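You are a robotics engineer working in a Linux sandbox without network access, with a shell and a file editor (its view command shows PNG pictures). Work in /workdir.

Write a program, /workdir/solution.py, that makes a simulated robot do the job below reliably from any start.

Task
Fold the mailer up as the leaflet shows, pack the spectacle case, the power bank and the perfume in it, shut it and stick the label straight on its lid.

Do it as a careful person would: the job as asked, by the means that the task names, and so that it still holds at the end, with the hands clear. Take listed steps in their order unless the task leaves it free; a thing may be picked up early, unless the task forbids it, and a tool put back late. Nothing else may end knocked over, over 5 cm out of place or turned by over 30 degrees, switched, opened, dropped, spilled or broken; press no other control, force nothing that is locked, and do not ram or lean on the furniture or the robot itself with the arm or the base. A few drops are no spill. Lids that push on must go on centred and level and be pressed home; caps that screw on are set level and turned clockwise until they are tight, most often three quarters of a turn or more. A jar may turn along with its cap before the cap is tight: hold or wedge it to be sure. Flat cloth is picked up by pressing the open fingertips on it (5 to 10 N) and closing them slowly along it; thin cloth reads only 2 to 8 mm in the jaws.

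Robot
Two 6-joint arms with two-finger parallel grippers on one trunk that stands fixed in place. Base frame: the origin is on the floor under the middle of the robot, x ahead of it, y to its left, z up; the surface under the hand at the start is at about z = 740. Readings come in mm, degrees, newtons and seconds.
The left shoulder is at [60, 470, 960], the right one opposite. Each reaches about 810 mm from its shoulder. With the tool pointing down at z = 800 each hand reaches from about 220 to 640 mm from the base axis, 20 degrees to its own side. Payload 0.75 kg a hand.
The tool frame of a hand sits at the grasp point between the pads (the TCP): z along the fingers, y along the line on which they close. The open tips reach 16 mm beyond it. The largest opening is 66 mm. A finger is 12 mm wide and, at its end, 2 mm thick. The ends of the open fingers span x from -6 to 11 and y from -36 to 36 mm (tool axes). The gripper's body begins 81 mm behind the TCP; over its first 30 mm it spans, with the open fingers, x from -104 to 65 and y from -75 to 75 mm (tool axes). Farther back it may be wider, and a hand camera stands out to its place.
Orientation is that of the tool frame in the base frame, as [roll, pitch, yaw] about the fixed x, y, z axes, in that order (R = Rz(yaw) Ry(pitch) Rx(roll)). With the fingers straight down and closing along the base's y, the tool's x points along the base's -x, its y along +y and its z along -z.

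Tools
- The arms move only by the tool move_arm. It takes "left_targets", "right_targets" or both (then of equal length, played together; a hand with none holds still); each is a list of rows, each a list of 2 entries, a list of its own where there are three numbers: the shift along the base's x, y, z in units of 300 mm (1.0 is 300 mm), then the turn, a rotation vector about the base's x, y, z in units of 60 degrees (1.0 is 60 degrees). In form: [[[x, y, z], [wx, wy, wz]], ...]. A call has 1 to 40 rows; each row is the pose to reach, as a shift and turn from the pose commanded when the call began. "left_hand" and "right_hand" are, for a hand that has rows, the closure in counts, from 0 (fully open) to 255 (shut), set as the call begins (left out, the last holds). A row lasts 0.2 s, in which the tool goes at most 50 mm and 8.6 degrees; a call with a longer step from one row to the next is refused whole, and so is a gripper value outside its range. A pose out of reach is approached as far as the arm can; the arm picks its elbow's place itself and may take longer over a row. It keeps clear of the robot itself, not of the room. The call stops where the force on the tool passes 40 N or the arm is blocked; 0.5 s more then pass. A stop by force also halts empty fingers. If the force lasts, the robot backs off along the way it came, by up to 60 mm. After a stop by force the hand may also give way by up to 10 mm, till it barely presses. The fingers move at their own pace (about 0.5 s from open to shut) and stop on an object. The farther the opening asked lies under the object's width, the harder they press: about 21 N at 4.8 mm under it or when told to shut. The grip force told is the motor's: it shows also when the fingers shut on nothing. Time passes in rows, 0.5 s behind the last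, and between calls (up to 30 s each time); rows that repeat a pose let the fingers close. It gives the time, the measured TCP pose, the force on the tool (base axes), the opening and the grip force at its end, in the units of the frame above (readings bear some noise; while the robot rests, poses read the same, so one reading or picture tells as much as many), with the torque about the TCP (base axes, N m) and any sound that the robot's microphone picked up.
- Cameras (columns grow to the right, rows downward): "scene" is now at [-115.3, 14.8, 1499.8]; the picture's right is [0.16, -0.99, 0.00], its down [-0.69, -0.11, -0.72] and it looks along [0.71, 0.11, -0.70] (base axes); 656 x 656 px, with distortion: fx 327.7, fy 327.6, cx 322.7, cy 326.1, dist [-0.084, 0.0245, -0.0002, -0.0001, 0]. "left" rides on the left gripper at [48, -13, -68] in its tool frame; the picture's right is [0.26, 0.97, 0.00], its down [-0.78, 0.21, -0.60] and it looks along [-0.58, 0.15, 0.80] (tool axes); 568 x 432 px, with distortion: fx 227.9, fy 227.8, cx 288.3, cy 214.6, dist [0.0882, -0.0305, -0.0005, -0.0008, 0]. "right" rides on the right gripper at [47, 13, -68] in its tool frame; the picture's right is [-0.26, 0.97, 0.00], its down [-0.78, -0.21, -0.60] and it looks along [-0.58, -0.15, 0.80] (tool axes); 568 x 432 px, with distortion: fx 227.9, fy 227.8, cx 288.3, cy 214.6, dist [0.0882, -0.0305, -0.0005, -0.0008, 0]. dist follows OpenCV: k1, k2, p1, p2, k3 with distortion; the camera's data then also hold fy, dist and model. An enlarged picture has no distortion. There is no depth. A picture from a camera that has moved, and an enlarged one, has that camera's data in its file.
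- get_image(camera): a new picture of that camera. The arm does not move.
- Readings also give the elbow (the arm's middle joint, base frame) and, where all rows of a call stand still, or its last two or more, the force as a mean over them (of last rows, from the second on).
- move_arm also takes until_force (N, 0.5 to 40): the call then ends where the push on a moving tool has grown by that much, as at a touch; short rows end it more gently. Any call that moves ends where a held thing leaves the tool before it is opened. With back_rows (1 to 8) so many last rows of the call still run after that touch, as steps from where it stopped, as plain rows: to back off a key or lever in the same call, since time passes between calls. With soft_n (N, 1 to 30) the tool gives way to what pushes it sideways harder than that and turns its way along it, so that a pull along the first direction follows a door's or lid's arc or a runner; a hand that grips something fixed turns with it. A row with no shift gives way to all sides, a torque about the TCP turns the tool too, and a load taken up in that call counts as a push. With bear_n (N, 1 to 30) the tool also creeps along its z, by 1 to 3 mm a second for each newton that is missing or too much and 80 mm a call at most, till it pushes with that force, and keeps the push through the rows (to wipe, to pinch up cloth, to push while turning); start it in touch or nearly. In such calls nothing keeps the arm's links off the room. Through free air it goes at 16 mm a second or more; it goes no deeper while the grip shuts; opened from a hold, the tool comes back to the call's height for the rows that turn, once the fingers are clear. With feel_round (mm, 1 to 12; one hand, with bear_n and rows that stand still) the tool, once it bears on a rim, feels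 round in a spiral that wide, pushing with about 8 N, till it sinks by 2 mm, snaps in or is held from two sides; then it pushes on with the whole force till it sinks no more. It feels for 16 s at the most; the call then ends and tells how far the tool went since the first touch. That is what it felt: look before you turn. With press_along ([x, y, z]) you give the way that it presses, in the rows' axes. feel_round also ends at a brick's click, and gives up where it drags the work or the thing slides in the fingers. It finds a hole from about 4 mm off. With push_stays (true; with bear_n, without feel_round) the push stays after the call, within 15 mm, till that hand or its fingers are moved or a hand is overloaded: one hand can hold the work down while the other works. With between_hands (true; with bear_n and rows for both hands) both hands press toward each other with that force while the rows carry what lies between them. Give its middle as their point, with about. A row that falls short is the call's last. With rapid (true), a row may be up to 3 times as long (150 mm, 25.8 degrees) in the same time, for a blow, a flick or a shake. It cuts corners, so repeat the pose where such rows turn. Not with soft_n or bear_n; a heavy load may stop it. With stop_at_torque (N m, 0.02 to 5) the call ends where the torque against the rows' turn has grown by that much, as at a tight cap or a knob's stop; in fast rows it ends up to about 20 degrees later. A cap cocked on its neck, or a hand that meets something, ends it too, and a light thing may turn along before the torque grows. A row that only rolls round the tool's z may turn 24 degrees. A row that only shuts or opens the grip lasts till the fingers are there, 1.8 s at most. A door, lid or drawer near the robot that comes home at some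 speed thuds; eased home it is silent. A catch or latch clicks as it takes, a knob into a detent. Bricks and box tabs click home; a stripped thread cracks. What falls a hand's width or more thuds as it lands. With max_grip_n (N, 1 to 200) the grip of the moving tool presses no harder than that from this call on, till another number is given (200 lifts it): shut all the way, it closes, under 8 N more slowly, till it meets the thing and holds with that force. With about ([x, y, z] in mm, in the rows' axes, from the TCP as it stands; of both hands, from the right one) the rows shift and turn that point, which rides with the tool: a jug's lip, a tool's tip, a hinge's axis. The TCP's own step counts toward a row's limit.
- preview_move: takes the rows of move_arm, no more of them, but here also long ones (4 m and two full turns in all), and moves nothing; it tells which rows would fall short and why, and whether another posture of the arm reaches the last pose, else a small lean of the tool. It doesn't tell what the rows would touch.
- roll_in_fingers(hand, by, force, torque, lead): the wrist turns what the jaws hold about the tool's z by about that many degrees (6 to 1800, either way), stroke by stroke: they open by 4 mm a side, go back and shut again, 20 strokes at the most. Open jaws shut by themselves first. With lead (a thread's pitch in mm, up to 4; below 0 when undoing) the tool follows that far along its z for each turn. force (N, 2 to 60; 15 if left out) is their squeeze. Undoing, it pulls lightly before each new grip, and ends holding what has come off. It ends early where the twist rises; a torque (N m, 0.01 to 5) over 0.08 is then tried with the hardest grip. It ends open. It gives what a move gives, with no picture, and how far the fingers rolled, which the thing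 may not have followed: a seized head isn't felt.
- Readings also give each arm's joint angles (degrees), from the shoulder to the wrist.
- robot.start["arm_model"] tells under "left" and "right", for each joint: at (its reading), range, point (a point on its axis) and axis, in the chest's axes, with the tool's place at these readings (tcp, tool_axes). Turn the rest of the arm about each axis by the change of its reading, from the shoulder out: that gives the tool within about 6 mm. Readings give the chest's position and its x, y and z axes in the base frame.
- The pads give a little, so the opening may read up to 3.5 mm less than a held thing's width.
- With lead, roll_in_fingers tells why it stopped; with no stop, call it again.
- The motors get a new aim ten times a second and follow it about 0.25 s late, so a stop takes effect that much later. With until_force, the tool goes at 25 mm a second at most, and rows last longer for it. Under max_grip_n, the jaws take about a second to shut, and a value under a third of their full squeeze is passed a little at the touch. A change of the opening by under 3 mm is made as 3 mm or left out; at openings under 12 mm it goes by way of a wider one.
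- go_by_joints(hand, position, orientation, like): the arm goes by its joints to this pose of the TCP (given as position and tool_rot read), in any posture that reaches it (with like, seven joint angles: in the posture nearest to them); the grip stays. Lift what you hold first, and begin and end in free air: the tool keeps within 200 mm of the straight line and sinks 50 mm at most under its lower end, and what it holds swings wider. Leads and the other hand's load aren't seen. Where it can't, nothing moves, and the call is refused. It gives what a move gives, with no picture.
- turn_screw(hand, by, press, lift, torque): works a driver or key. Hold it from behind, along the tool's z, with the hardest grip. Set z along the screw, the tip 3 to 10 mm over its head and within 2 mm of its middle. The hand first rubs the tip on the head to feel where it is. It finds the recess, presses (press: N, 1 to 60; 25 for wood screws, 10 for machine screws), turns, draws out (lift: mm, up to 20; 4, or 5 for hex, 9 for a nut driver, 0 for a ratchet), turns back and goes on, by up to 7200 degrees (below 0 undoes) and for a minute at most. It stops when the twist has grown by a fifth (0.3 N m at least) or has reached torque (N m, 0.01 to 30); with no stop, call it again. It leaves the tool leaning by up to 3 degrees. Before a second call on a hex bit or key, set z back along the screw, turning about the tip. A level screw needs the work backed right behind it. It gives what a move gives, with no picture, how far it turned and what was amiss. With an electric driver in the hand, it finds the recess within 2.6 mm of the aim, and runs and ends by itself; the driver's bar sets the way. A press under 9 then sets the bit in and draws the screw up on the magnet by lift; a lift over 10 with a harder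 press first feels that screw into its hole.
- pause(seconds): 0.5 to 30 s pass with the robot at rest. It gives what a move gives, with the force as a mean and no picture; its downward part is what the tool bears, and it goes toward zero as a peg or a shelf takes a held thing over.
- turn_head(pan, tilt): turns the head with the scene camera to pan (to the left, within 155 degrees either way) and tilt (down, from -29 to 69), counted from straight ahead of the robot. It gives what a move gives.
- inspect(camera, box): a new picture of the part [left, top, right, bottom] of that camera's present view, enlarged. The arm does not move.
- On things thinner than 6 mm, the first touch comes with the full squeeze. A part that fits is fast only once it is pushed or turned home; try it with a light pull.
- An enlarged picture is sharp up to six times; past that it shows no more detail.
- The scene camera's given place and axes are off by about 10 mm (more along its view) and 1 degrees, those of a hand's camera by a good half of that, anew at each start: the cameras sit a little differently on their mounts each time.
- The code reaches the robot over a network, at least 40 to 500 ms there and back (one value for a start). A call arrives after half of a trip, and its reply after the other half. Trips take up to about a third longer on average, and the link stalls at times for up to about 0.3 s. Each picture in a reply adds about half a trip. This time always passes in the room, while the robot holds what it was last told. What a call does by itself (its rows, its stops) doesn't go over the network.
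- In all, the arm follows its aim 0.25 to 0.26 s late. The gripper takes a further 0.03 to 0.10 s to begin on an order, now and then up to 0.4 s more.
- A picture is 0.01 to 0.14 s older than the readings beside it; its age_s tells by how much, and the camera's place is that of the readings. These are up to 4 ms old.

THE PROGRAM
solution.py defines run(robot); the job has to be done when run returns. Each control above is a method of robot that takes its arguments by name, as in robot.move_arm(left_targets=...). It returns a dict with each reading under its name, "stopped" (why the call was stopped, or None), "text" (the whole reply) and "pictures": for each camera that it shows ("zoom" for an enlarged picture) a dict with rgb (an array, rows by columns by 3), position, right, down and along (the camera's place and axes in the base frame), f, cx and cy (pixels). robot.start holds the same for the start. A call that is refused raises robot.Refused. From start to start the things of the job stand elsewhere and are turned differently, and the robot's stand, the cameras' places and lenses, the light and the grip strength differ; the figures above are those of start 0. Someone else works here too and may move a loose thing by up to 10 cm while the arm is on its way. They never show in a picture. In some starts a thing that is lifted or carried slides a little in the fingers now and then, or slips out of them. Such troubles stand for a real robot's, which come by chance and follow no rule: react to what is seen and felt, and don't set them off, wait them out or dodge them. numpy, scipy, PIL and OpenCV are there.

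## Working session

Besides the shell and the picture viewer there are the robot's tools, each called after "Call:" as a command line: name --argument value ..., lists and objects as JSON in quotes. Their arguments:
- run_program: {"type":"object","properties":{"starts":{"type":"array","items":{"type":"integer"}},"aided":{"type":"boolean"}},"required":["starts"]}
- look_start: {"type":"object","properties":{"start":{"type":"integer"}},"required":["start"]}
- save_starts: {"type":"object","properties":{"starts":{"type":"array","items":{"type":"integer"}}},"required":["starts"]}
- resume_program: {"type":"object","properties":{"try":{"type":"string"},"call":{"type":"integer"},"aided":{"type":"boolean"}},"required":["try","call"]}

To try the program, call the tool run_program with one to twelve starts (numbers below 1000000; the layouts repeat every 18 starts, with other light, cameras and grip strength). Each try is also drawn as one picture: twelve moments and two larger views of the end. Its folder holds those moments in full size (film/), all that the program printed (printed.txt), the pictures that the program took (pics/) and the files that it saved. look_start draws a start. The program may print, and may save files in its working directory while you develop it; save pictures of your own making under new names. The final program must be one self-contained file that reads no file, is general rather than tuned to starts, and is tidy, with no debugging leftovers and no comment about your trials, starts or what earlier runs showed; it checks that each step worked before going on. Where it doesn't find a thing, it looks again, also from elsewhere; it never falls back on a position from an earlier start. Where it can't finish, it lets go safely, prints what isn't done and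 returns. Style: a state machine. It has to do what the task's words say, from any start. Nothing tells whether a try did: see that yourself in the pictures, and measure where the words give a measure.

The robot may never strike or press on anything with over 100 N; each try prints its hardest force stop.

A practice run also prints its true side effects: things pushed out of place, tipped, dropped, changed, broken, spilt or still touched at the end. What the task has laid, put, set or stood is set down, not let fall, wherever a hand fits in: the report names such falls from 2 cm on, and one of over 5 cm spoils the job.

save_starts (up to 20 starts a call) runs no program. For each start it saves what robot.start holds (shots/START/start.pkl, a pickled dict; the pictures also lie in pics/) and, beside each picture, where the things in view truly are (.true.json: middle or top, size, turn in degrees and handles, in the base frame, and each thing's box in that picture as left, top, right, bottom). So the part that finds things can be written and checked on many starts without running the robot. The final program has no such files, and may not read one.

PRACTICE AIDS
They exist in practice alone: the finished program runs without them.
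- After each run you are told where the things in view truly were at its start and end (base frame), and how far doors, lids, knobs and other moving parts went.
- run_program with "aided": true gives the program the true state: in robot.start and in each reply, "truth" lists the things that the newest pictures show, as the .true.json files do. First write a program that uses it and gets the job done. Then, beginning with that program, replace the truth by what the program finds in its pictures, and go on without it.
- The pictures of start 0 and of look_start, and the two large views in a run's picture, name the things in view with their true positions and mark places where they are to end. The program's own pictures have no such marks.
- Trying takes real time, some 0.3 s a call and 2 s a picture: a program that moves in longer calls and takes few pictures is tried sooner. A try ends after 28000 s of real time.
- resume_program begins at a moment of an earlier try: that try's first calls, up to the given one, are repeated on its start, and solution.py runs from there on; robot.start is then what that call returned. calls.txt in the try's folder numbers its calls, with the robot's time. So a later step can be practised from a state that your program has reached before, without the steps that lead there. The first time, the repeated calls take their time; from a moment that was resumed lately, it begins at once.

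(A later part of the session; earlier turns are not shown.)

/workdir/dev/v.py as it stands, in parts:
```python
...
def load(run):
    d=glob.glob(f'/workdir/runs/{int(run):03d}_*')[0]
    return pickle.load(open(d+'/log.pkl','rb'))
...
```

```bash
cd /workdir/dev; cat fold.py dbg.py dev_st.py e21.py b.sh s.sh more.txt d3.py
```

```text
# ---------------------------------------------------------------- folding

class Crease:
    """A crease in the base, by its distance from the middle, the way outward and the moment (N mm) that it takes."""

    def __init__(self, distance, out, moment):
        self.distance, self.out, self.moment = distance, vec(*out, 0), moment
        self.axis = np.cross(self.out, UP)

    def turn(self, angle):
        return rot(self.axis * angle)

    def point(self, angle, radius, aside, behind=0.0):
        """A point of the folded panel, or this far behind its middle plane."""
        return self.out * self.distance + UP * CARD / 2 + vec(*aside, 0) + self.turn(angle) @ (self.out * radius - UP * behind)

    def polar(self, point):
        """The angle and the radius at which a point lies."""
        out, up = point @ self.out - self.distance, point[2] - CARD / 2
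        return vec(np.degrees(np.arctan2(up, out)), np.hypot(out, up))

    def force(self, angle, radius, inward=0.0):
        """The force that folds the panel on, together with one toward the crease."""
        return self.turn(angle) @ (UP * self.moment / radius - self.out * inward)

    def fork(self, lean, side=1):
        """Tool axes for an open gripper whose working finger is the outer one; its tip leans toward the crease."""
        return self.turn(-lean) @ axes(-UP, self.out * side)


BACK, FRONT, FLANK = Crease(59, (1, 0), 230), Crease(59, (-1, 0), 200), Crease(98, (0, 1), 135)
WING, ROLL = Crease(86.5, (0, 1), 105), Crease(164.5, (0, 1), 112)


class Folder(Setup):
    """Folds the blank up."""

    def __init__(self, robot):
        super().__init__(robot)
        self.left, self.right = self.hands = [Hand(self, name) for name in HANDS]

    def drag(self, goal):
        """Slides the mailer to a place with a hand on each side flap."""
        rig, start = self.rig, self.box
        R, spot = leaning(-60, 12), vec(40, 140, CARD + 2)

        def both(point, force=0.0, **options):
            rig.move({hand.name: [hand.pose(point, R)] for hand in self.hands},
                     push=dict.fromkeys(HANDS, -force * UP), **options)

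        rig.move({hand.name: rig.by_joints(hand.name, hand.pose(spot + vec(0, 30, 90), R)) for hand in self.hands},
                 grip=dict.fromkeys(HANDS, SHUT))
        both(spot + UP * 6)
        both(spot, 6, step=4)
        by = vec(*(goal.origin - start.origin)[:2], goal.angle - start.angle)
        paths = {name: [] for name in HANDS}
        for share in np.linspace(0.25, 1, 4):
            self.box = start.changed(by * share)
            for hand in self.hands:
                paths[hand.name].append(hand.pose(spot, R))
        rig.move(paths, step=10, push={name: -7 * UP + 4 * unit(paths[name][-1][0] - self.arms[name].aim[0])
                                       for name in HANDS})
        both(spot, 4)
        both(spot + UP * 6, step=6)
        both(spot + vec(0, 50, 100))

    def pry(self, hand, crease, radius, aside, pinch, angle, slant=0.0, side=1):
        """Raises a flat panel by pressing a fingertip against its edge, whose normal is turned by slant."""
        normal, finger = Rz(slant) @ crease.out, FINGER * [1, side, 1]

        def stop(t, out=1.5, up=0.0):
            point = crease.point(t, radius, aside) + crease.turn(t) @ normal * out
            return point + UP * (level - CARD / 2 + up), Rz(slant) @ crease.fork(15 - 0.2 * t, side)

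        def push(t):
            return (crease.force(t, radius) - crease.turn(t) @ normal * pinch) * [1, 1, min(1, 0.3 + t / 8)]

        level = 1.0
        hand.travel(stop(0, 6, 70), stop(0, 6, 8), offset=finger, grip=OPEN)
        hand.settle(finger)
        hand.go(stop(0, 6), offset=finger, push=-4 * UP, step=4)
        level = hand.where(finger)[2]
        self.mark('land', hand, finger)
        hand.go(stop(0), offset=finger, push=-pinch * normal - 7 * UP, step=3, braced=0.7)
        self.mark('in', hand, finger)
        rising = np.linspace(0, angle, int(angle / 5) + 1)
        hand.go(*map(stop, rising), offset=finger, step=9, braced=0.7, push=[push(t) for t in rising])
        self.mark('pried', hand, finger)
        say('   polar', crease.polar(hand.where(finger)), radius)
        hand.go(stop(angle, 3), stop(angle - 10, 14), offset=finger, step=12, braced=0.7)

    def sweep(self, hand, crease, aside, angles, radius, tool, away, side=1):
        """Folds a raised panel on with a fingertip behind it, and lets it spring back. The fingertip's radius and the
        tool's axes go by the angle."""
        finger = FINGER * [1, side, 1]

        def stop(t, out=0.0, by=(0, 0, 0)):
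            return crease.point(t, radius(t) + out, aside, min(3, t / 5)) + by, tool(t)

        start, end = angles
        hand.travel(stop(start, 12 + start / 3, away), stop(start, 12 + start / 3), offset=finger, grip=OPEN)
        hand.settle(finger)
        hand.go(stop(start), offset=finger, step=8)
        self.mark('under', hand, finger)
        angles = np.linspace(start, end, int((end - start) / 8) + 2)
        hand.go(*map(stop, angles), offset=finger, step=radius(end) / 7, rest=1,
                push=[crease.force(t, radius(t), np.interp(t, (25, 50), (4, 0))) * min(1, 0.5 + t / 16) for t in angles])
        self.mark('swept', hand, finger)
        rest = set_after(end) - 12
        hand.go(*map(stop, np.linspace(end, rest, 8)[1:]), stop(rest, 35), stop(rest, 35, away), offset=finger,
                step=radius(end) / 4)

    def clear(self):
        """Takes both hands out of the scene camera's way."""
        self.rig.move({hand.name: self.rig.by_joints(hand.name, pose_at(vec(self.box.origin[0] - 20, SIDE[hand.name] * 300, 900),
                                                                        Rz(SIDE[hand.name] * -90) @ Ry(-20) @ DOWN @ Rz(SIDE[hand.name] * -90)))
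                       for hand in self.hands})

    def wing_fork(self, t):
        return Rz(curve({20: 20, 70: 0})(t)) @ Ry(curve({10: 22, 70: 0})(t)) @ leaning(-90, curve({0: 8, 30: 18})(t))

    def start_back_wall(self):
        self.right.hold(-30, -16, leaning(-85, 35, 180), force=15)
        self.pry(self.left, BACK, 163.6, (0, 110), 9, 22, 20)
        self.sweep(self.left, BACK, (0, 110), (1, 97), curve({0: 158, 20: 153, 40: 146, 90: 125}), self.wing_fork, (0, 0, 10))
        self.right.let_go()
        self.mark('back', self.left, bw=45)

    def front_fork(self, t):
        return FRONT.fork(curve({20: 20, 90: 10, 150: 30})(t), -1) @ Ry(curve({0: 0, 40: -18})(t))

    def start_front_wall(self):
        self.left.hold(35, 40, leaning(-90, 40, -135), force=18)
        self.pry(self.right, FRONT, 62.5, (0, -25), 12, 24, side=-1)
        self.sweep(self.right, FRONT, (0, 40), (2, 105), curve({0: 57, 30: 53, 60: 48}), self.front_fork, (0, 0, 10), -1)
        self.right.rise(150)
        self.left.let_go()
        self.mark('front', self.right, fw=54)

    def finish_back_wall(self):
        self.left.hold(0, 158, leaning(-90, 33), force=20, grip=OPEN)
        self.sweep(self.right, BACK, (0, 110), (30, 169), curve({30: 146, 90: 120, 130: 125}),
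                   lambda t: leaning(-90, 22), (0, 50, 0))
        self.mark('back', self.right, bw=90)

    def finish_front_wall(self):
        self.right.go(((-20, 200, 200), leaning(-90, 22)))
        self.sweep(self.right, FRONT, (0, -20), (35, 170), curve({30: 53, 60: 48}), self.front_fork, (0, 0, 70), -1)
        self.mark('front', self.right, fw=90)
        self.right.rise(200)
        self.left.let_go()


def curve(table):
    """The function that joins the points of a table by straight lines."""
    return lambda x: np.interp(x, list(table), list(table.values()))


def set_after(angle):
    """The angle to which a crease springs back after it was folded this far."""
    return float(np.interp(angle, (8, 20, 56, 104, 166), (0, 6, 24, 54, 90)))


# ---- development only
import pickle, base64, zlib, time
np.set_printoptions(precision=1,suppress=True,linewidth=200)
_out=open('out.txt','w'); LOG=[]; TRUTH={}; CALLS=[0]; NOW=[0]; JOB=[None]; RESUME=None
def say(*a): print(*[round(float(x),1) if isinstance(x,(float,np.floating)) else x for x in a],file=_out,flush=True)
def note(r):
    NOW[0]=r.get('t',NOW[0])
    for x in (r.get('truth') or []): TRUTH[x['name']]=dict(x,t=NOW[0])
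class Spy:
    def __init__(s,robot): s._r=robot; s.start=robot.start; s.Refused=robot.Refused
    def __getattr__(s,name):
        f=getattr(s._r,name)
        def g(**k):
            CALLS[0]+=1
            r=f(**k); note(r)
            if r.get('stopped') and 'as much as was asked' not in r['stopped']: say('   STOP',CALLS[0],r['stopped'][:160])
            if name=='move_arm':
                for line in r['text'].split('\n'):
                    if any(w in line for w in ('sound','click','short','thud','left the tool','itself')): say('   TEXT',CALLS[0],line[:200])
            return r
        return g
_look=Rig.look
def _logged(rig,camera,at=None,half=None,name=None):
    v=_look(rig,camera,at,half); j=JOB[0]
    LOG.append(dict(name=name or getattr(j,'state',''),cam=camera,call=CALLS[0],pic=dict(rgb=v.rgb,f=v.focal[0],fy=v.focal[1],cx=v.centre[0],cy=v.centre[1],dist=v.dist,position=v.pose[0],right=v.pose[1][:,0],down=v.pose[1][:,1],along=v.pose[1][:,2]),
       told=v.told,mount=getattr(v,'mount',None),truth=dict(TRUTH),now=NOW[0],q={h:a.q for h,a in rig.arms.items()},pose={h:a.pose() for h,a in rig.arms.items()},gap={h:a.gap for h,a in rig.arms.items()},errors={h:a.errors.copy() for h,a in rig.arms.items()},
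       box=None if j is None or j.box is None else (*j.box.origin[:2],j.box.angle)))
    return v
Rig.look=_logged
def snap(name,X=0,Y=0,Z=40,half=190):
    j=JOB[0]; return j.rig.look('scene',j.box.at(X,Y,Z),half,name=str(name))
def save(): pickle.dump(LOG,open('log.pkl','wb'))
def angles(only=None):
    ab=lambda n:''.join(w[0] for w in n.split()[1:])+('' if n!='mailer lid' else 'id')
    return ' '.join(f"{ab(n)}={t['now']:.0f}{'' if t['t']==NOW[0] else '?'}" for n,t in sorted(TRUTH.items()) if 'now' in t and (ab(n) in only.split() if only else abs(t['now'])>0.6))
def true_mailer():
    m=TRUTH['mailer']; return vec(m['centre'][0],m['centre'][1],m['yaw']+90)
def plain(x):
    if isinstance(x,View): return ('View',dict(x.__dict__,rgb=np.zeros(x.rgb.shape,np.uint8),light=None,brown=None))
    if type(x).__module__==Place.__module__ and hasattr(x,'__dict__'): return (type(x).__name__,{k:plain(v) for k,v in x.__dict__.items() if k not in('robot','reply')})
    if isinstance(x,dict): return {k:plain(v) for k,v in x.items()}
    if isinstance(x,list): return [plain(v) for v in x]
    return x
def unplain(x):
    if isinstance(x,tuple) and len(x)==2 and isinstance(x[0],str) and isinstance(x[1],dict):
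        o=object.__new__(globals()[x[0]]); o.__dict__.update({k:unplain(v) for k,v in x[1].items()}); return o
    if isinstance(x,dict): return {k:unplain(v) for k,v in x.items()}
    if isinstance(x,list): return [unplain(v) for v in x]
    return x
def checkpoint(name):
    j=JOB[0]; j.rig.take(j.robot.pause(seconds=0.5))
    d=plain({k:v for k,v in j.__dict__.items() if k not in('robot','arms','left','right','hands')})
    open(f'ck_{name}.txt','w').write(f"{CALLS[0]} "+base64.b64encode(zlib.compress(pickle.dumps((d,TRUTH)))).decode()); say('## checkpoint',name,CALLS[0],NOW[0])
def restore(j):
    if not RESUME: return False
    n,b=RESUME.split(); CALLS[0]=int(n); d,T=pickle.loads(zlib.decompress(base64.b64decode(b))); TRUTH.update(T); d=unplain(d)
    rig=d.pop('rig')
    for h in HANDS: j.arms[h].__dict__.update(rig.arms[h].__dict__)
    j.rig.__dict__.update({k:v for k,v in rig.__dict__.items() if k!='arms'}); j.__dict__.update(d)
    return True
def guarded(f):
    def run(robot):
        note(robot.start); t=time.time()
        try: f(Spy(robot))
        except Exception:
            import traceback; say(traceback.format_exc()); print('EXC',traceback.format_exc()[-300:])
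        save(); say('real',round(time.time()-t),'robot',NOW[0],'calls',CALLS[0])
    return run
def st(tag,h,off=TIP,names=None,at=(40,0,70,250)):
    j=JOB[0]; snap(tag,*at); say(tag,h.where(off),'F',h.mirror*(j.box.R.T@h.arm.force),angles(names),true_mailer())
def cam(tag,h,off=TIP,box=(190,90,470,300),names=None):
    j=JOB[0]; r=j.robot.inspect(camera=h.name,box=list(box)); LOG.append(dict(name=str(tag),pic=r['pictures']['zoom']))
    say(tag,h.where(off),'F',h.mirror*(j.box.R.T@h.arm.force),angles(names),true_mailer())
def true_place():
    T=TRUTH; m=T['mailer']; c=np.array(m['centre'][:2]); a=m['yaw']+90; d=[]
    for n,(X,Y) in {'mailer left outer wall':(0,98),'mailer right outer wall':(0,-98),'mailer front wall':(-59,0),'mailer back wall':(59,0)}.items():
        if n in T and T[n]['t']==m['t']: p=np.array(T[n]['pivot'][:2])-c; d.append(wrap(np.degrees(np.arctan2(p[1],p[0])-np.arctan2(Y,X))-a))
    return vec(*c,a+np.clip(np.mean(d),-.5,.5) if d else a)
def truth_box(j):
    snap('truth',20,0,40,260); t=true_place()
    if not hasattr(j,'bias'): j.bias=vec(*j.box.origin[:2],j.box.angle)-t
    j.box=Place(*(t+j.bias)); say('box',t+j.bias)
def _mark(j,tag,h,off=TIP,**k): st(tag,h,off)
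Folder.mark=_mark
Folder.mark=lambda j,tag,h,off=TIP,**k: None if tag in('land','in','under') else st(tag,h,off)
@guarded
def run(robot):
    j=JOB[0]=Folder(robot); rig=j.rig; restore(j); L,R=j.hands
    j.clear(); truth_box(j)
    j.drag(Place(395,10,0)); j.clear(); truth_box(j); checkpoint('c')
    j.start_front_wall(); j.clear(); truth_box(j); checkpoint('d')
    j.finish_back_wall(); j.finish_front_wall(); j.clear(); truth_box(j); checkpoint('e')
#!/bin/bash
# b.sh exp.py [RUN name startN]
e=$1; shift
CK="$*" /workdir/dev/mk.sh core.py see.py model.py hand.py job0.py fold.py $(cat /workdir/dev/more.txt 2>/dev/null) dbg.py dev_st.py $e
#!/bin/bash
cd /workdir/dev; ./o.sh; python3 v.py $(ls ../runs | tail -1 | cut -c1-3) "$@"
import sys
exec(''.join(open(f).read() for f in ('core.py','see.py','model.py','hand.py','job0.py','fold.py','dry.py')))
def mark(s,tag,h,off=None,**k): print('--',tag); state(**{dict(bw='back',fw='front').get(n,n):v for n,v in k.items()})
JOB=[None]; guarded=lambda f:f; restore=truth_box=checkpoint=angles=snap=st=cam=true_mailer=lambda *a,**k:None
X0=eval(sys.argv[2]); VERBOSE=len(sys.argv)>3
_F=Folder
src=open(sys.argv[1]).read().replace('Folder(robot)','dry_job(Folder,*X0)')
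exec(sys.argv[3] if len(sys.argv)>3 and '(' in sys.argv[3] else ''); VERBOSE=sys.argv[-1]=='v'
exec(src); Folder.mark=mark; run(None)cat: more.txt: No such file or directory
```

View /workdir/start0/pics/000_scene.png

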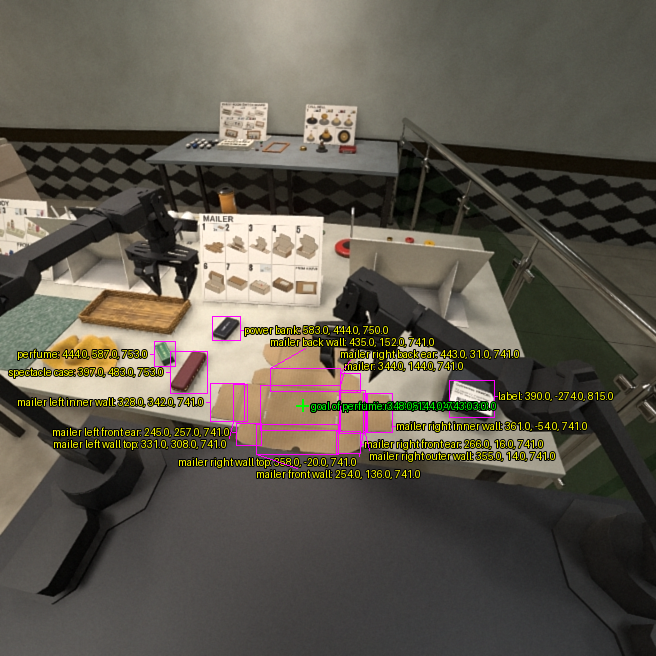

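```bash
cd /workdir; ls pics | head -80; ls runs | tail -12; cat dev/dry.py; cat dev/v.py; cat dev/mk.sh dev/o.sh; cat shots/8/pics/*scene*.true.json 2>/dev/null | head -c 3000; ls shots/8 shots/8/pics
```

```text
all0.png
all1.png
all2.png
leaf.png
oth.png
v.png
v2.png
019_start8
020_start8
021_start8
022_start8
023_start8
024_start8
025_start8
026_start8
027_start8
028_start8
029_start8
030_start8
# dry-run checker: exec after the solution's code
import sys
np.set_printoptions(precision=0,suppress=True,linewidth=200)
def say(*a): print(*a)
def hand_boxes(g):
    B=[]
    for s in (1,-1):
        for z0 in (16,10,2,-8,-20,-34,-50):
            z1={16:10,10:2,2:-8,-8:-20,-20:-34,-34:-50,-50:-70}[z0]; d=min(66,16-(z0+z1)/2)
            y=sorted([s*(g/2+d*0.12),s*(g/2+2+d*0.39)]); B.append(('finger' if z0<10 else 'tip',(-5-d*0.39,y[0],z1),(5+d*0.39,y[1],z0)))
    return B+[('rail',(-35,-78,-105),(35,78,-70)),('block',(-104,-25,-135),(-35,25,-85)),('cam',(35,-25,-85),(65,25,-60)),('wrist',(-38,-38,-215),(38,38,-105))]
def cloud(pose,g,skip=('tip',)):
    P=[]
    for n,lo,hi in hand_boxes(g):
        if n in skip: continue
        k=2 if n=='finger' else 4
        P.append(np.stack(np.meshgrid(*[np.linspace(a,b,k) for a,b in zip(lo,hi)]),-1).reshape(-1,3))
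    return pose[0]+np.vstack(P)@pose[1].T
def dist(P,pose,g,skip=()):
    L=(P-pose[0])@pose[1]; best=(1e9,'')
    for n,lo,hi in hand_boxes(g):
        if n in skip: continue
        d=np.maximum(np.array(lo)-L,L-np.array(hi)); d=np.linalg.norm(np.maximum(d,0),axis=1)+np.minimum(d.max(1),0)
        if d.min()<best[0]: best=(d.min(),n)
    return best
def panel_points(name):
    poly=np.array(PANELS[name][3],np.float32); lo,hi=poly.min(0),poly.max(0)
    G=np.stack(np.meshgrid(*[np.linspace(a,b,int((b-a)/6)+2) for a,b in zip(lo,hi)]),-1).reshape(-1,2)
    G=np.array([p for p in G if cv2.pointPolygonTest(poly,(float(p[0]),float(p[1])),True)>=-0.1]+list(poly))
    return np.c_[G,np.full(len(G),1.4)]
PP={n:panel_points(n) for n in PANELS}
STATE={'left':{},'right':{}}; DRY=[None]; FRAMES=[]
def state(side=None,**k):
    for h in ([side] if side else HANDS): STATE[h].update({n.replace('_',' '):v for n,v in k.items()})
class DryRobot:
    start=None
    def move_arm(s,**k): s.rows+=len(k.get('left_targets') or k.get('right_targets')); s.calls+=1; return dict(stopped=None,text='')
    def pause(s,**k): return dict(stopped=None,text='')
    rows=0; calls=0
def dry_take(rig,reply):
    return reply
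Rig.take=dry_take
_move=Rig.move; _rows=Rig.rows_for
def dry_rows(rig,paths,*a):
    rows=_rows(rig,paths,*a); rig.last_rows=rows; return rows
Rig.rows_for=dry_rows
def dry_move(rig,paths,**k):
    _move(rig,paths,**k); j=DRY[0]; rows=rig.last_rows
    for h in HANDS: rig.arms[h].q=rig.arms[h].aim_q; rig.arms[h].gap=rig.arms[h].opening; rig.arms[h].force=np.zeros(3)
    f=sys._getframe(1)
    while f.f_code.co_name in('go','shift','grip','both','travel','rise','settle'): f=f.f_back
    for h in paths:
        g=rig.arms[h].opening; Q=np.array([r[h].q for r in rows]); o=OTHER[h]; out={}
        def rec(n,v,w=''):
            if v<out.get(n,(1e9,))[0]: out[n]=(v,w)
        for r in rows[::2]+rows[-1:]:
            P=cloud(r[h].aim,g); Bd=cloud(r[h].aim,g,('tip','finger'))
            rec('table',Bd[:,2].min()-740); rec('platform',np.maximum(P[:,0]-185,P[:,2]-836).min())
            rec('other',dist(P,r[o].aim if o in r else rig.arms[o].aim,rig.arms[o].opening)[0])
            rec('far',640-P[:,0].max())
            rec('items',np.maximum(250-P[:,1],P[:,2]-768).min())
            for side in HANDS:
                for n in PANELS:
                    if n in('base','top'): continue
                    W=j.box.at(folded(n,STATE[side],PP[n])*MIRROR[side])
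                    if W[:,2].max()<746 or np.linalg.norm(W-r[h].aim[0],axis=1).min()>200: continue
                    d,w=dist(W,r[h].aim,g,('tip',)); rec(side[0]+'.'+n,d+(6 if w=='finger' else 0),w)
        warn=' '.join(f"{n}{'/'+w if w else ''}={v-(6 if w=='finger' else 0):.0f}" for n,(v,w) in out.items() if v<(25 if n=='other' else 8))
        room=min((Q-JOINT_RANGE[:,0]).min(),(JOINT_RANGE[:,1]-Q).min())
        if room<12: warn+=f' ROOM={room:.0f}'
        if np.abs(Q[:,4]).min()<13: warn+=f' Q5={np.abs(Q[:,4]).min():.0f}'
        if Q[-1,4]<0: warn+=' FLIPPED'
        if Q[:,2].min()<28: warn+=f' STRETCH={Q[:,2].min():.0f}'
        if warn or VERBOSE: print(f"{f.f_code.co_name}:{f.f_lineno} {h[0]} n={len(rows)}",j.box.local(rig.arms[h].point()),Q[-1],warn)
Rig.move=dry_move
VERBOSE=False
def dry_job(cls,x,y,a=0):
    j=DRY[0]=cls(DryRobot()); j.box=Place(x,y,a)
    for h,arm in j.arms.items():
        arm.aim=(vec(270,440*SIDE[h],1040),DOWN); arm.q=arm.aim_q=arm.readings_for(*arm.aim); arm.commanded=arm.aim; arm.sag*=0
    return j
import sys,pickle,glob,numpy as np,cv2
from PIL import Image
sys.path.insert(0,'/workdir/dev')
def load(run):
    d=glob.glob(f'/workdir/runs/{int(run):03d}_*')[0]
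    return pickle.load(open(d+'/log.pkl','rb'))
def sheet(ims,cols,w,out,names=None):
    T=[]
    for i,im in enumerate(ims):
        im=cv2.resize(np.ascontiguousarray(im),(w,int(im.shape[0]*w/im.shape[1])),interpolation=cv2.INTER_AREA)
        if names: cv2.putText(im,str(names[i]),(3,14),cv2.FONT_HERSHEY_SIMPLEX,0.5,(255,255,0),1,cv2.LINE_AA)
        T.append(im)
    rows=[]
    for i in range(0,len(T),cols):
        r=T[i:i+cols]; h=max(t.shape[0] for t in r)
        r=[np.pad(t,((0,h-t.shape[0]),(0,0),(0,0))) for t in r]+[np.zeros((h,w,3),np.uint8)]*(cols-len(r))
        rows.append(np.hstack(r))
    Image.fromarray(np.vstack(rows)).save(out)
if __name__=='__main__':
    L=load(sys.argv[1]); cols=int(sys.argv[2]); w=int(sys.argv[3])
    idx=eval(sys.argv[4]) if len(sys.argv)>4 else range(len(L))
    sheet([L[i]['pic']['rgb'] for i in idx],cols,w,'/workdir/pics/v.png',[f"{i} {L[i]['name']}" for i in idx])
    print(len(L))
#!/bin/bash
# mk.sh files... ; CK="RUN name" embeds a checkpoint
cd /workdir/dev; cat "$@" > ../solution.py
if [ -n "$CK" ]; then set -- $CK; f=$(ls -d /workdir/runs/$1_${3:-*}/ck_$2.txt | head -1); echo "RESUME='$(cat $f)'" >> ../solution.py; echo "resume $(basename $(dirname $f)) call $(cut -d' ' -f1 $f)"; fi
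python3 -m py_compile ../solution.py
#!/bin/bash
# show out.txt of newest run(s)
n=$(ls /workdir/runs | tail -1 | cut -c1-3); for d in /workdir/runs/${1:-$n}_*; do echo "# $d"; cat $d/out.txt; done
{"time_s": 0.0, "things": [{"name": "mailer", "centre": [331.0, 29.0, 741.0], "size": [196.0, 118.0, 3.0], "yaw": -85.0, "tilt": 0, "foot_top_z": [740.0, 743.0], "box": [292, 313, 357, 346]}, {"name": "spectacle case", "centre": [365.0, 404.0, 753.0], "size": [135.0, 48.0, 26.0], "yaw": -94.0, "tilt": 0, "foot_top_z": [740.0, 766.0], "box": [190, 301, 234, 319]}, {"name": "mailer inside", "top": [335.0, 29.0, 743.0], "size": [152.0, 91.0], "yaw": -85.0}, {"name": "power bank", "centre": [522.0, 293.0, 750.0], "size": [85.0, 50.0, 20.0], "yaw": -154.0, "tilt": 0, "foot_top_z": [740.0, 760.0], "box": [246, 265, 265, 288]}, {"name": "perfume", "centre": [411.0, 292.0, 753.0], "size": [75.0, 34.0, 26.0], "yaw": -17.0, "tilt": 0, "foot_top_z": [740.0, 766.0], "box": [237, 289, 258, 313]}, {"name": "label", "centre": [397.0, -391.0, 815.0], "size": [100.0, 66.0, 0.0], "yaw": -86.0, "tilt": 0, "foot_top_z": [815.0, 816.0], "box": [446, 298, 484, 317]}, {"name": "mailer left inner wall", "centre": [315.0, 227.0, 741.0], "handles": [[313.0, 250.0, 741.0]], "moves": "turns", "axis": [1.0, 0.08, 0.0], "pivot": [317.0, 196.0, 741.0], "now": 0.0, "shut_open": [90.0, 0.0], "box": [249, 314, 274, 344]}, {"name": "mailer right front ear", "centre": [251.0, -99.0, 741.0], "handles": [[257.0, -120.0, 741.0]], "moves": "turns", "axis": [-1.0, -0.08, 0.0], "pivot": [247.0, -73.0, 741.0], "now": -0.0, "shut_open": [90.0, 0.0], "box": [356, 346, 376, 363]}, {"name": "mailer right outer wall", "centre": [341.0, -101.0, 741.0], "moves": "turns", "axis": [-1.0, -0.08, 0.0], "pivot": [338.0, -69.0, 741.0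], "now": -0.0, "shut_open": [90.0, 0.0], "box": [356, 313, 379, 346]}, {"name": "mailer left wall top", "centre": [318.0, 193.0, 741.0], "moves": "turns", "axis": [1.0, 0.08, 0.0], "pivot": [318.0, 189.0, 741.0], "now": 0.0, "shut_open": [90.0, 0.0], "box": [270, 314, 276, 344]}, {"name": "mailer front wall", "centre": [241.0, 21.0, 741.0], "moves": "turns", "axis": [-0.08, 1.0, 0.0], "pivot": [272.0, 24.0, 741.0], "now": 0.0, "shut_open": [90.0, 0.0], "box": [293, 345, 357, 362]}, {"name": "mailer left back ear", "centre": [410.0, 156.0, 741.0], "handles": [[404.0, 177.0, 741.0]], "moves": "turns", "axis": [1.0, 0.08, 0.0], "pivot": [414.0, 130.0, 741.0], "now": 0.0, "shut_open": [90.0, 0.0], "box": [279, 298, 297, 313]}, {"name": "mailer right wall top", "centre": [343.0, -136.0, 741.0], "moves": "turns", "axis": [-1.0, -0.08, 0.0], "pivot": [343.0, -132.0, 741.0], "now": 0.0, "shut_open": [90.0, 0.0], "box": [375, 314, 380, 345]}, {"name": "mailer left lid wing", "centre": [501.0, 153.0, 741.0], "handles": [[512.0, 176.0, 741.0]], "moves": "turns", "axis": [1.0, 0.08, 0.0], "pivot": [501.0, 129.0, 741.0], "now": 0.0, "shut_open": [90.0, 0.0], "box": [285, 274, 301, 298]}, {"name": "mailer right inner wall", "centre": [346.0, -170.0, 741.0], "handles": [[348.0, -193.0, 741.0]], "moves": "turns", "axis": [-1.0, -0.08, 0.0], "pivot": [344.0, -139.0, 741.0], "now": 0.0, "sshots/8:
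pics
start.pkl

shots/8/pics:
000_left.json
000_left.png
000_left.true.json
000_right.json
000_right.png
000_right.true.json
000_scene.json
000_scene.png
000_scene.true.json
```

View /workdir/pics/leaf.png

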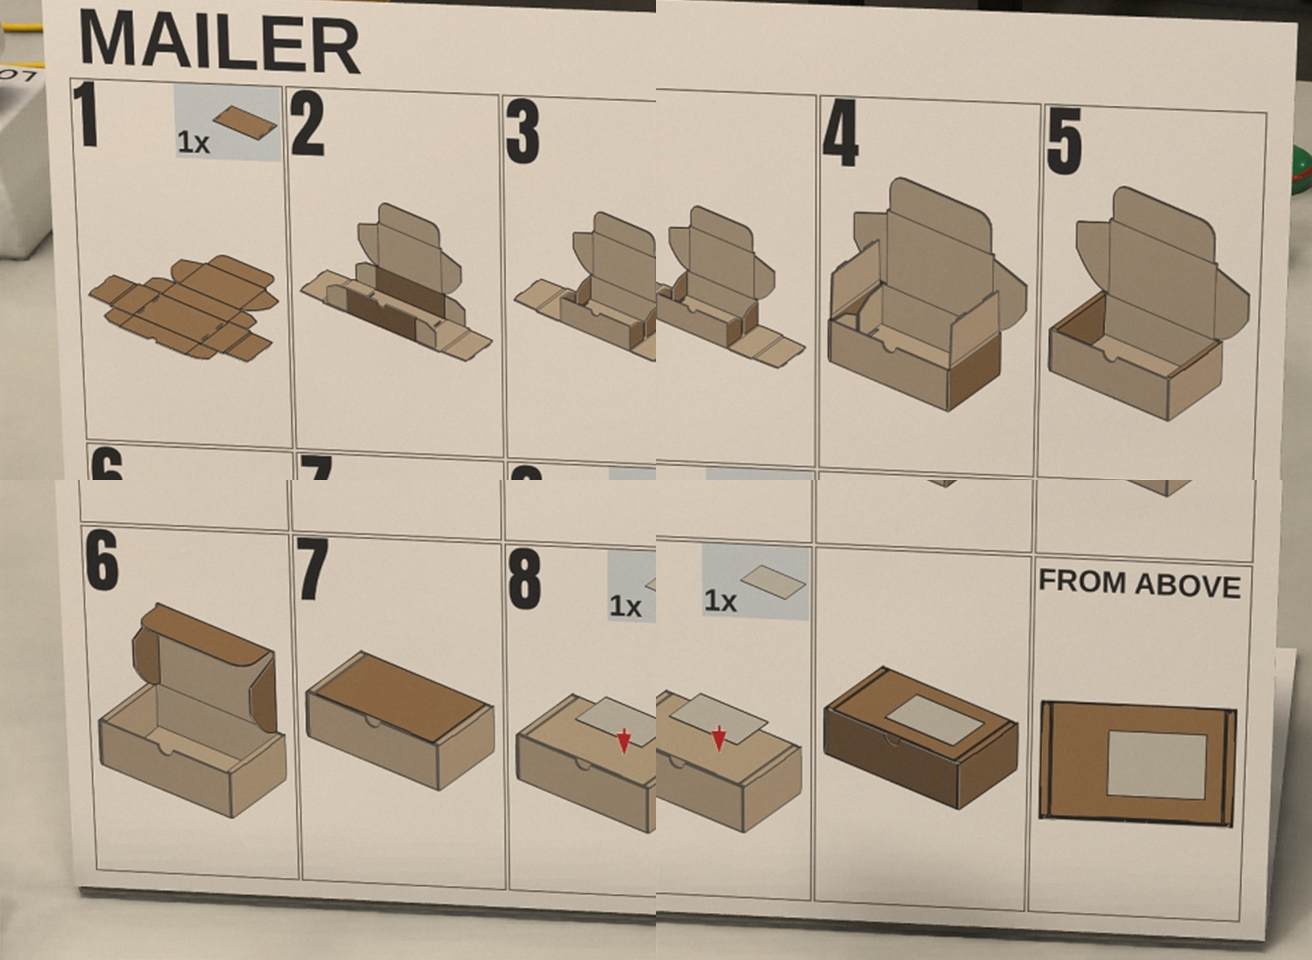

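```bash
cd /workdir/dev; ./o.sh 030; python3 v.py 30 4 400; python3 -c "
import json
t=json.load(open('/workdir/shots/8/pics/000_scene.true.json'))
for x in t['things']: print({k:v for k,v in x.items() if k not in('box','axis')})
print([k for k in t])"
```

```text
# /workdir/runs/030_start8
box [313.1   4.1  17.6]
box [390.1   5.1   3.1]
## checkpoint c 104 187.1
pried [-72.   -1.5  23.7] F [ 1.1  1.  -2.6] bw=30 llw=1 lid=4 tf=1? [388.   2.   3.]
   polar [59.9 25.8] 62.5
swept [-36.1  43.8  55.3] F [ 1.1 -0.7  1.5] bw=30 llw=1? lid=4? tf=1? [387.   2.   3.]
front [-92.   39.2 133.7] F [ 0.1  0.2 -2.5] bw=30 llw=1 lid=4 tf=1? [387.   3.   3.]
box [390.1   5.1   3.2]
## checkpoint d 131 237.6
swept [-58.1 115.7  27.3] F [2.9 0.7 3.8] bw=33? lbe=-5 llw=1 lid=4? rlw=40 tf=1? [388.   0.   2.]
back [ 62.5 162.2 155.6] F [ 5.5 -1.2 -0.7] bw=33? lbe=-1 llw=1 lid=17 rbe=-1 rlw=19 tf=1 [388.   0.   2.]
swept [-11.7 -14.7   6.6] F [-2.3  4.3  2.2] bw=73 lbe=-1 liw=1 llw=1 lid=17 rbe=-1 rlw=19? tf=1? [388.   0.   2.]
front [-46.  -21.5 156. ] F [ 0.1 -0.4 -2.4] bw=73? lbe=-1 liw=1 llw=1 lid=17 rbe=-1? rlw=19 tf=1 [388.   0.   2.]
box [390.1   3.1   2.9]
## checkpoint e 157 297.8
real 157 robot 297.8 calls 157
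11
{'name': 'mailer', 'centre': [331.0, 29.0, 741.0], 'size': [196.0, 118.0, 3.0], 'yaw': -85.0, 'tilt': 0, 'foot_top_z': [740.0, 743.0]}
{'name': 'spectacle case', 'centre': [365.0, 404.0, 753.0], 'size': [135.0, 48.0, 26.0], 'yaw': -94.0, 'tilt': 0, 'foot_top_z': [740.0, 766.0]}
{'name': 'mailer inside', 'top': [335.0, 29.0, 743.0], 'size': [152.0, 91.0], 'yaw': -85.0}
{'name': 'power bank', 'centre': [522.0, 293.0, 750.0], 'size': [85.0, 50.0, 20.0], 'yaw': -154.0, 'tilt': 0, 'foot_top_z': [740.0, 760.0]}
{'name': 'perfume', 'centre': [411.0, 292.0, 753.0], 'size': [75.0, 34.0, 26.0], 'yaw': -17.0, 'tilt': 0, 'foot_top_z': [740.0, 766.0]}
{'name': 'label', 'centre': [397.0, -391.0, 815.0], 'size': [100.0, 66.0, 0.0], 'yaw': -86.0, 'tilt': 0, 'foot_top_z': [815.0, 816.0]}
{'name': 'mailer left inner wall', 'centre': [315.0, 227.0, 741.0], 'handles': [[313.0, 250.0, 741.0]], 'moves': 'turns', 'pivot': [317.0, 196.0, 741.0], 'now': 0.0, 'shut_open': [90.0, 0.0]}
{'name': 'mailer right front ear', 'centre': [251.0, -99.0, 741.0], 'handles': [[257.0, -120.0, 741.0]], 'moves': 'turns', 'pivot': [247.0, -73.0, 741.0], 'now': -0.0, 'shut_open': [90.0, 0.0]}
{'name': 'mailer right outer wall', 'centre': [341.0, -101.0, 741.0], 'moves': 'turns', 'pivot': [338.0, -69.0, 741.0], 'now': -0.0, 'shut_open': [90.0, 0.0]}
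{'name': 'mailer left wall top', 'centre': [318.0, 193.0, 741.0], 'moves': 'turns', 'pivot': [318.0, 189.0, 741.0], 'now': 0.0, 'shut_open': [90.0, 0.0]}
{'name': 'mailer front wall', 'centre': [241.0, 21.0, 741.0], 'moves': 'turns', 'pivot': [272.0, 24.0, 741.0], 'now': 0.0, 'shut_open': [90.0, 0.0]}
{'name': 'mailer left back ear', 'centre': [410.0, 156.0, 741.0], 'handles': [[404.0, 177.0, 741.0]], 'moves': 'turns', 'pivot': [414.0, 130.0, 741.0], 'now': 0.0, 'shut_open': [90.0, 0.0]}
{'name': 'mailer right wall top', 'centre': [343.0, -136.0, 741.0], 'moves': 'turns', 'pivot': [343.0, -132.0, 741.0], 'now': 0.0, 'shut_open': [90.0, 0.0]}
{'name': 'mailer left lid wing', 'centre': [501.0, 153.0, 741.0], 'handles': [[512.0, 176.0, 741.0]], 'moves': 'turns', 'pivot': [501.0, 129.0, 741.0], 'now': 0.0, 'shut_open': [90.0, 0.0]}
{'name': 'mailer right inner wall', 'centre': [346.0, -170.0, 741.0], 'handles': [[348.0, -193.0, 741.0]], 'moves': 'turns', 'pivot': [344.0, -139.0, 741.0], 'now': 0.0, 'shut_open': [90.0, 0.0]}
{'name': 'mailer left outer wall', 'centre': [320.0, 158.0, 741.0], 'moves': 'turns', 'pivot': [323.0, 126.0, 741.0], 'now': -0.0, 'shut_open': [90.0, 0.0]}
['time_s', 'things']
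```

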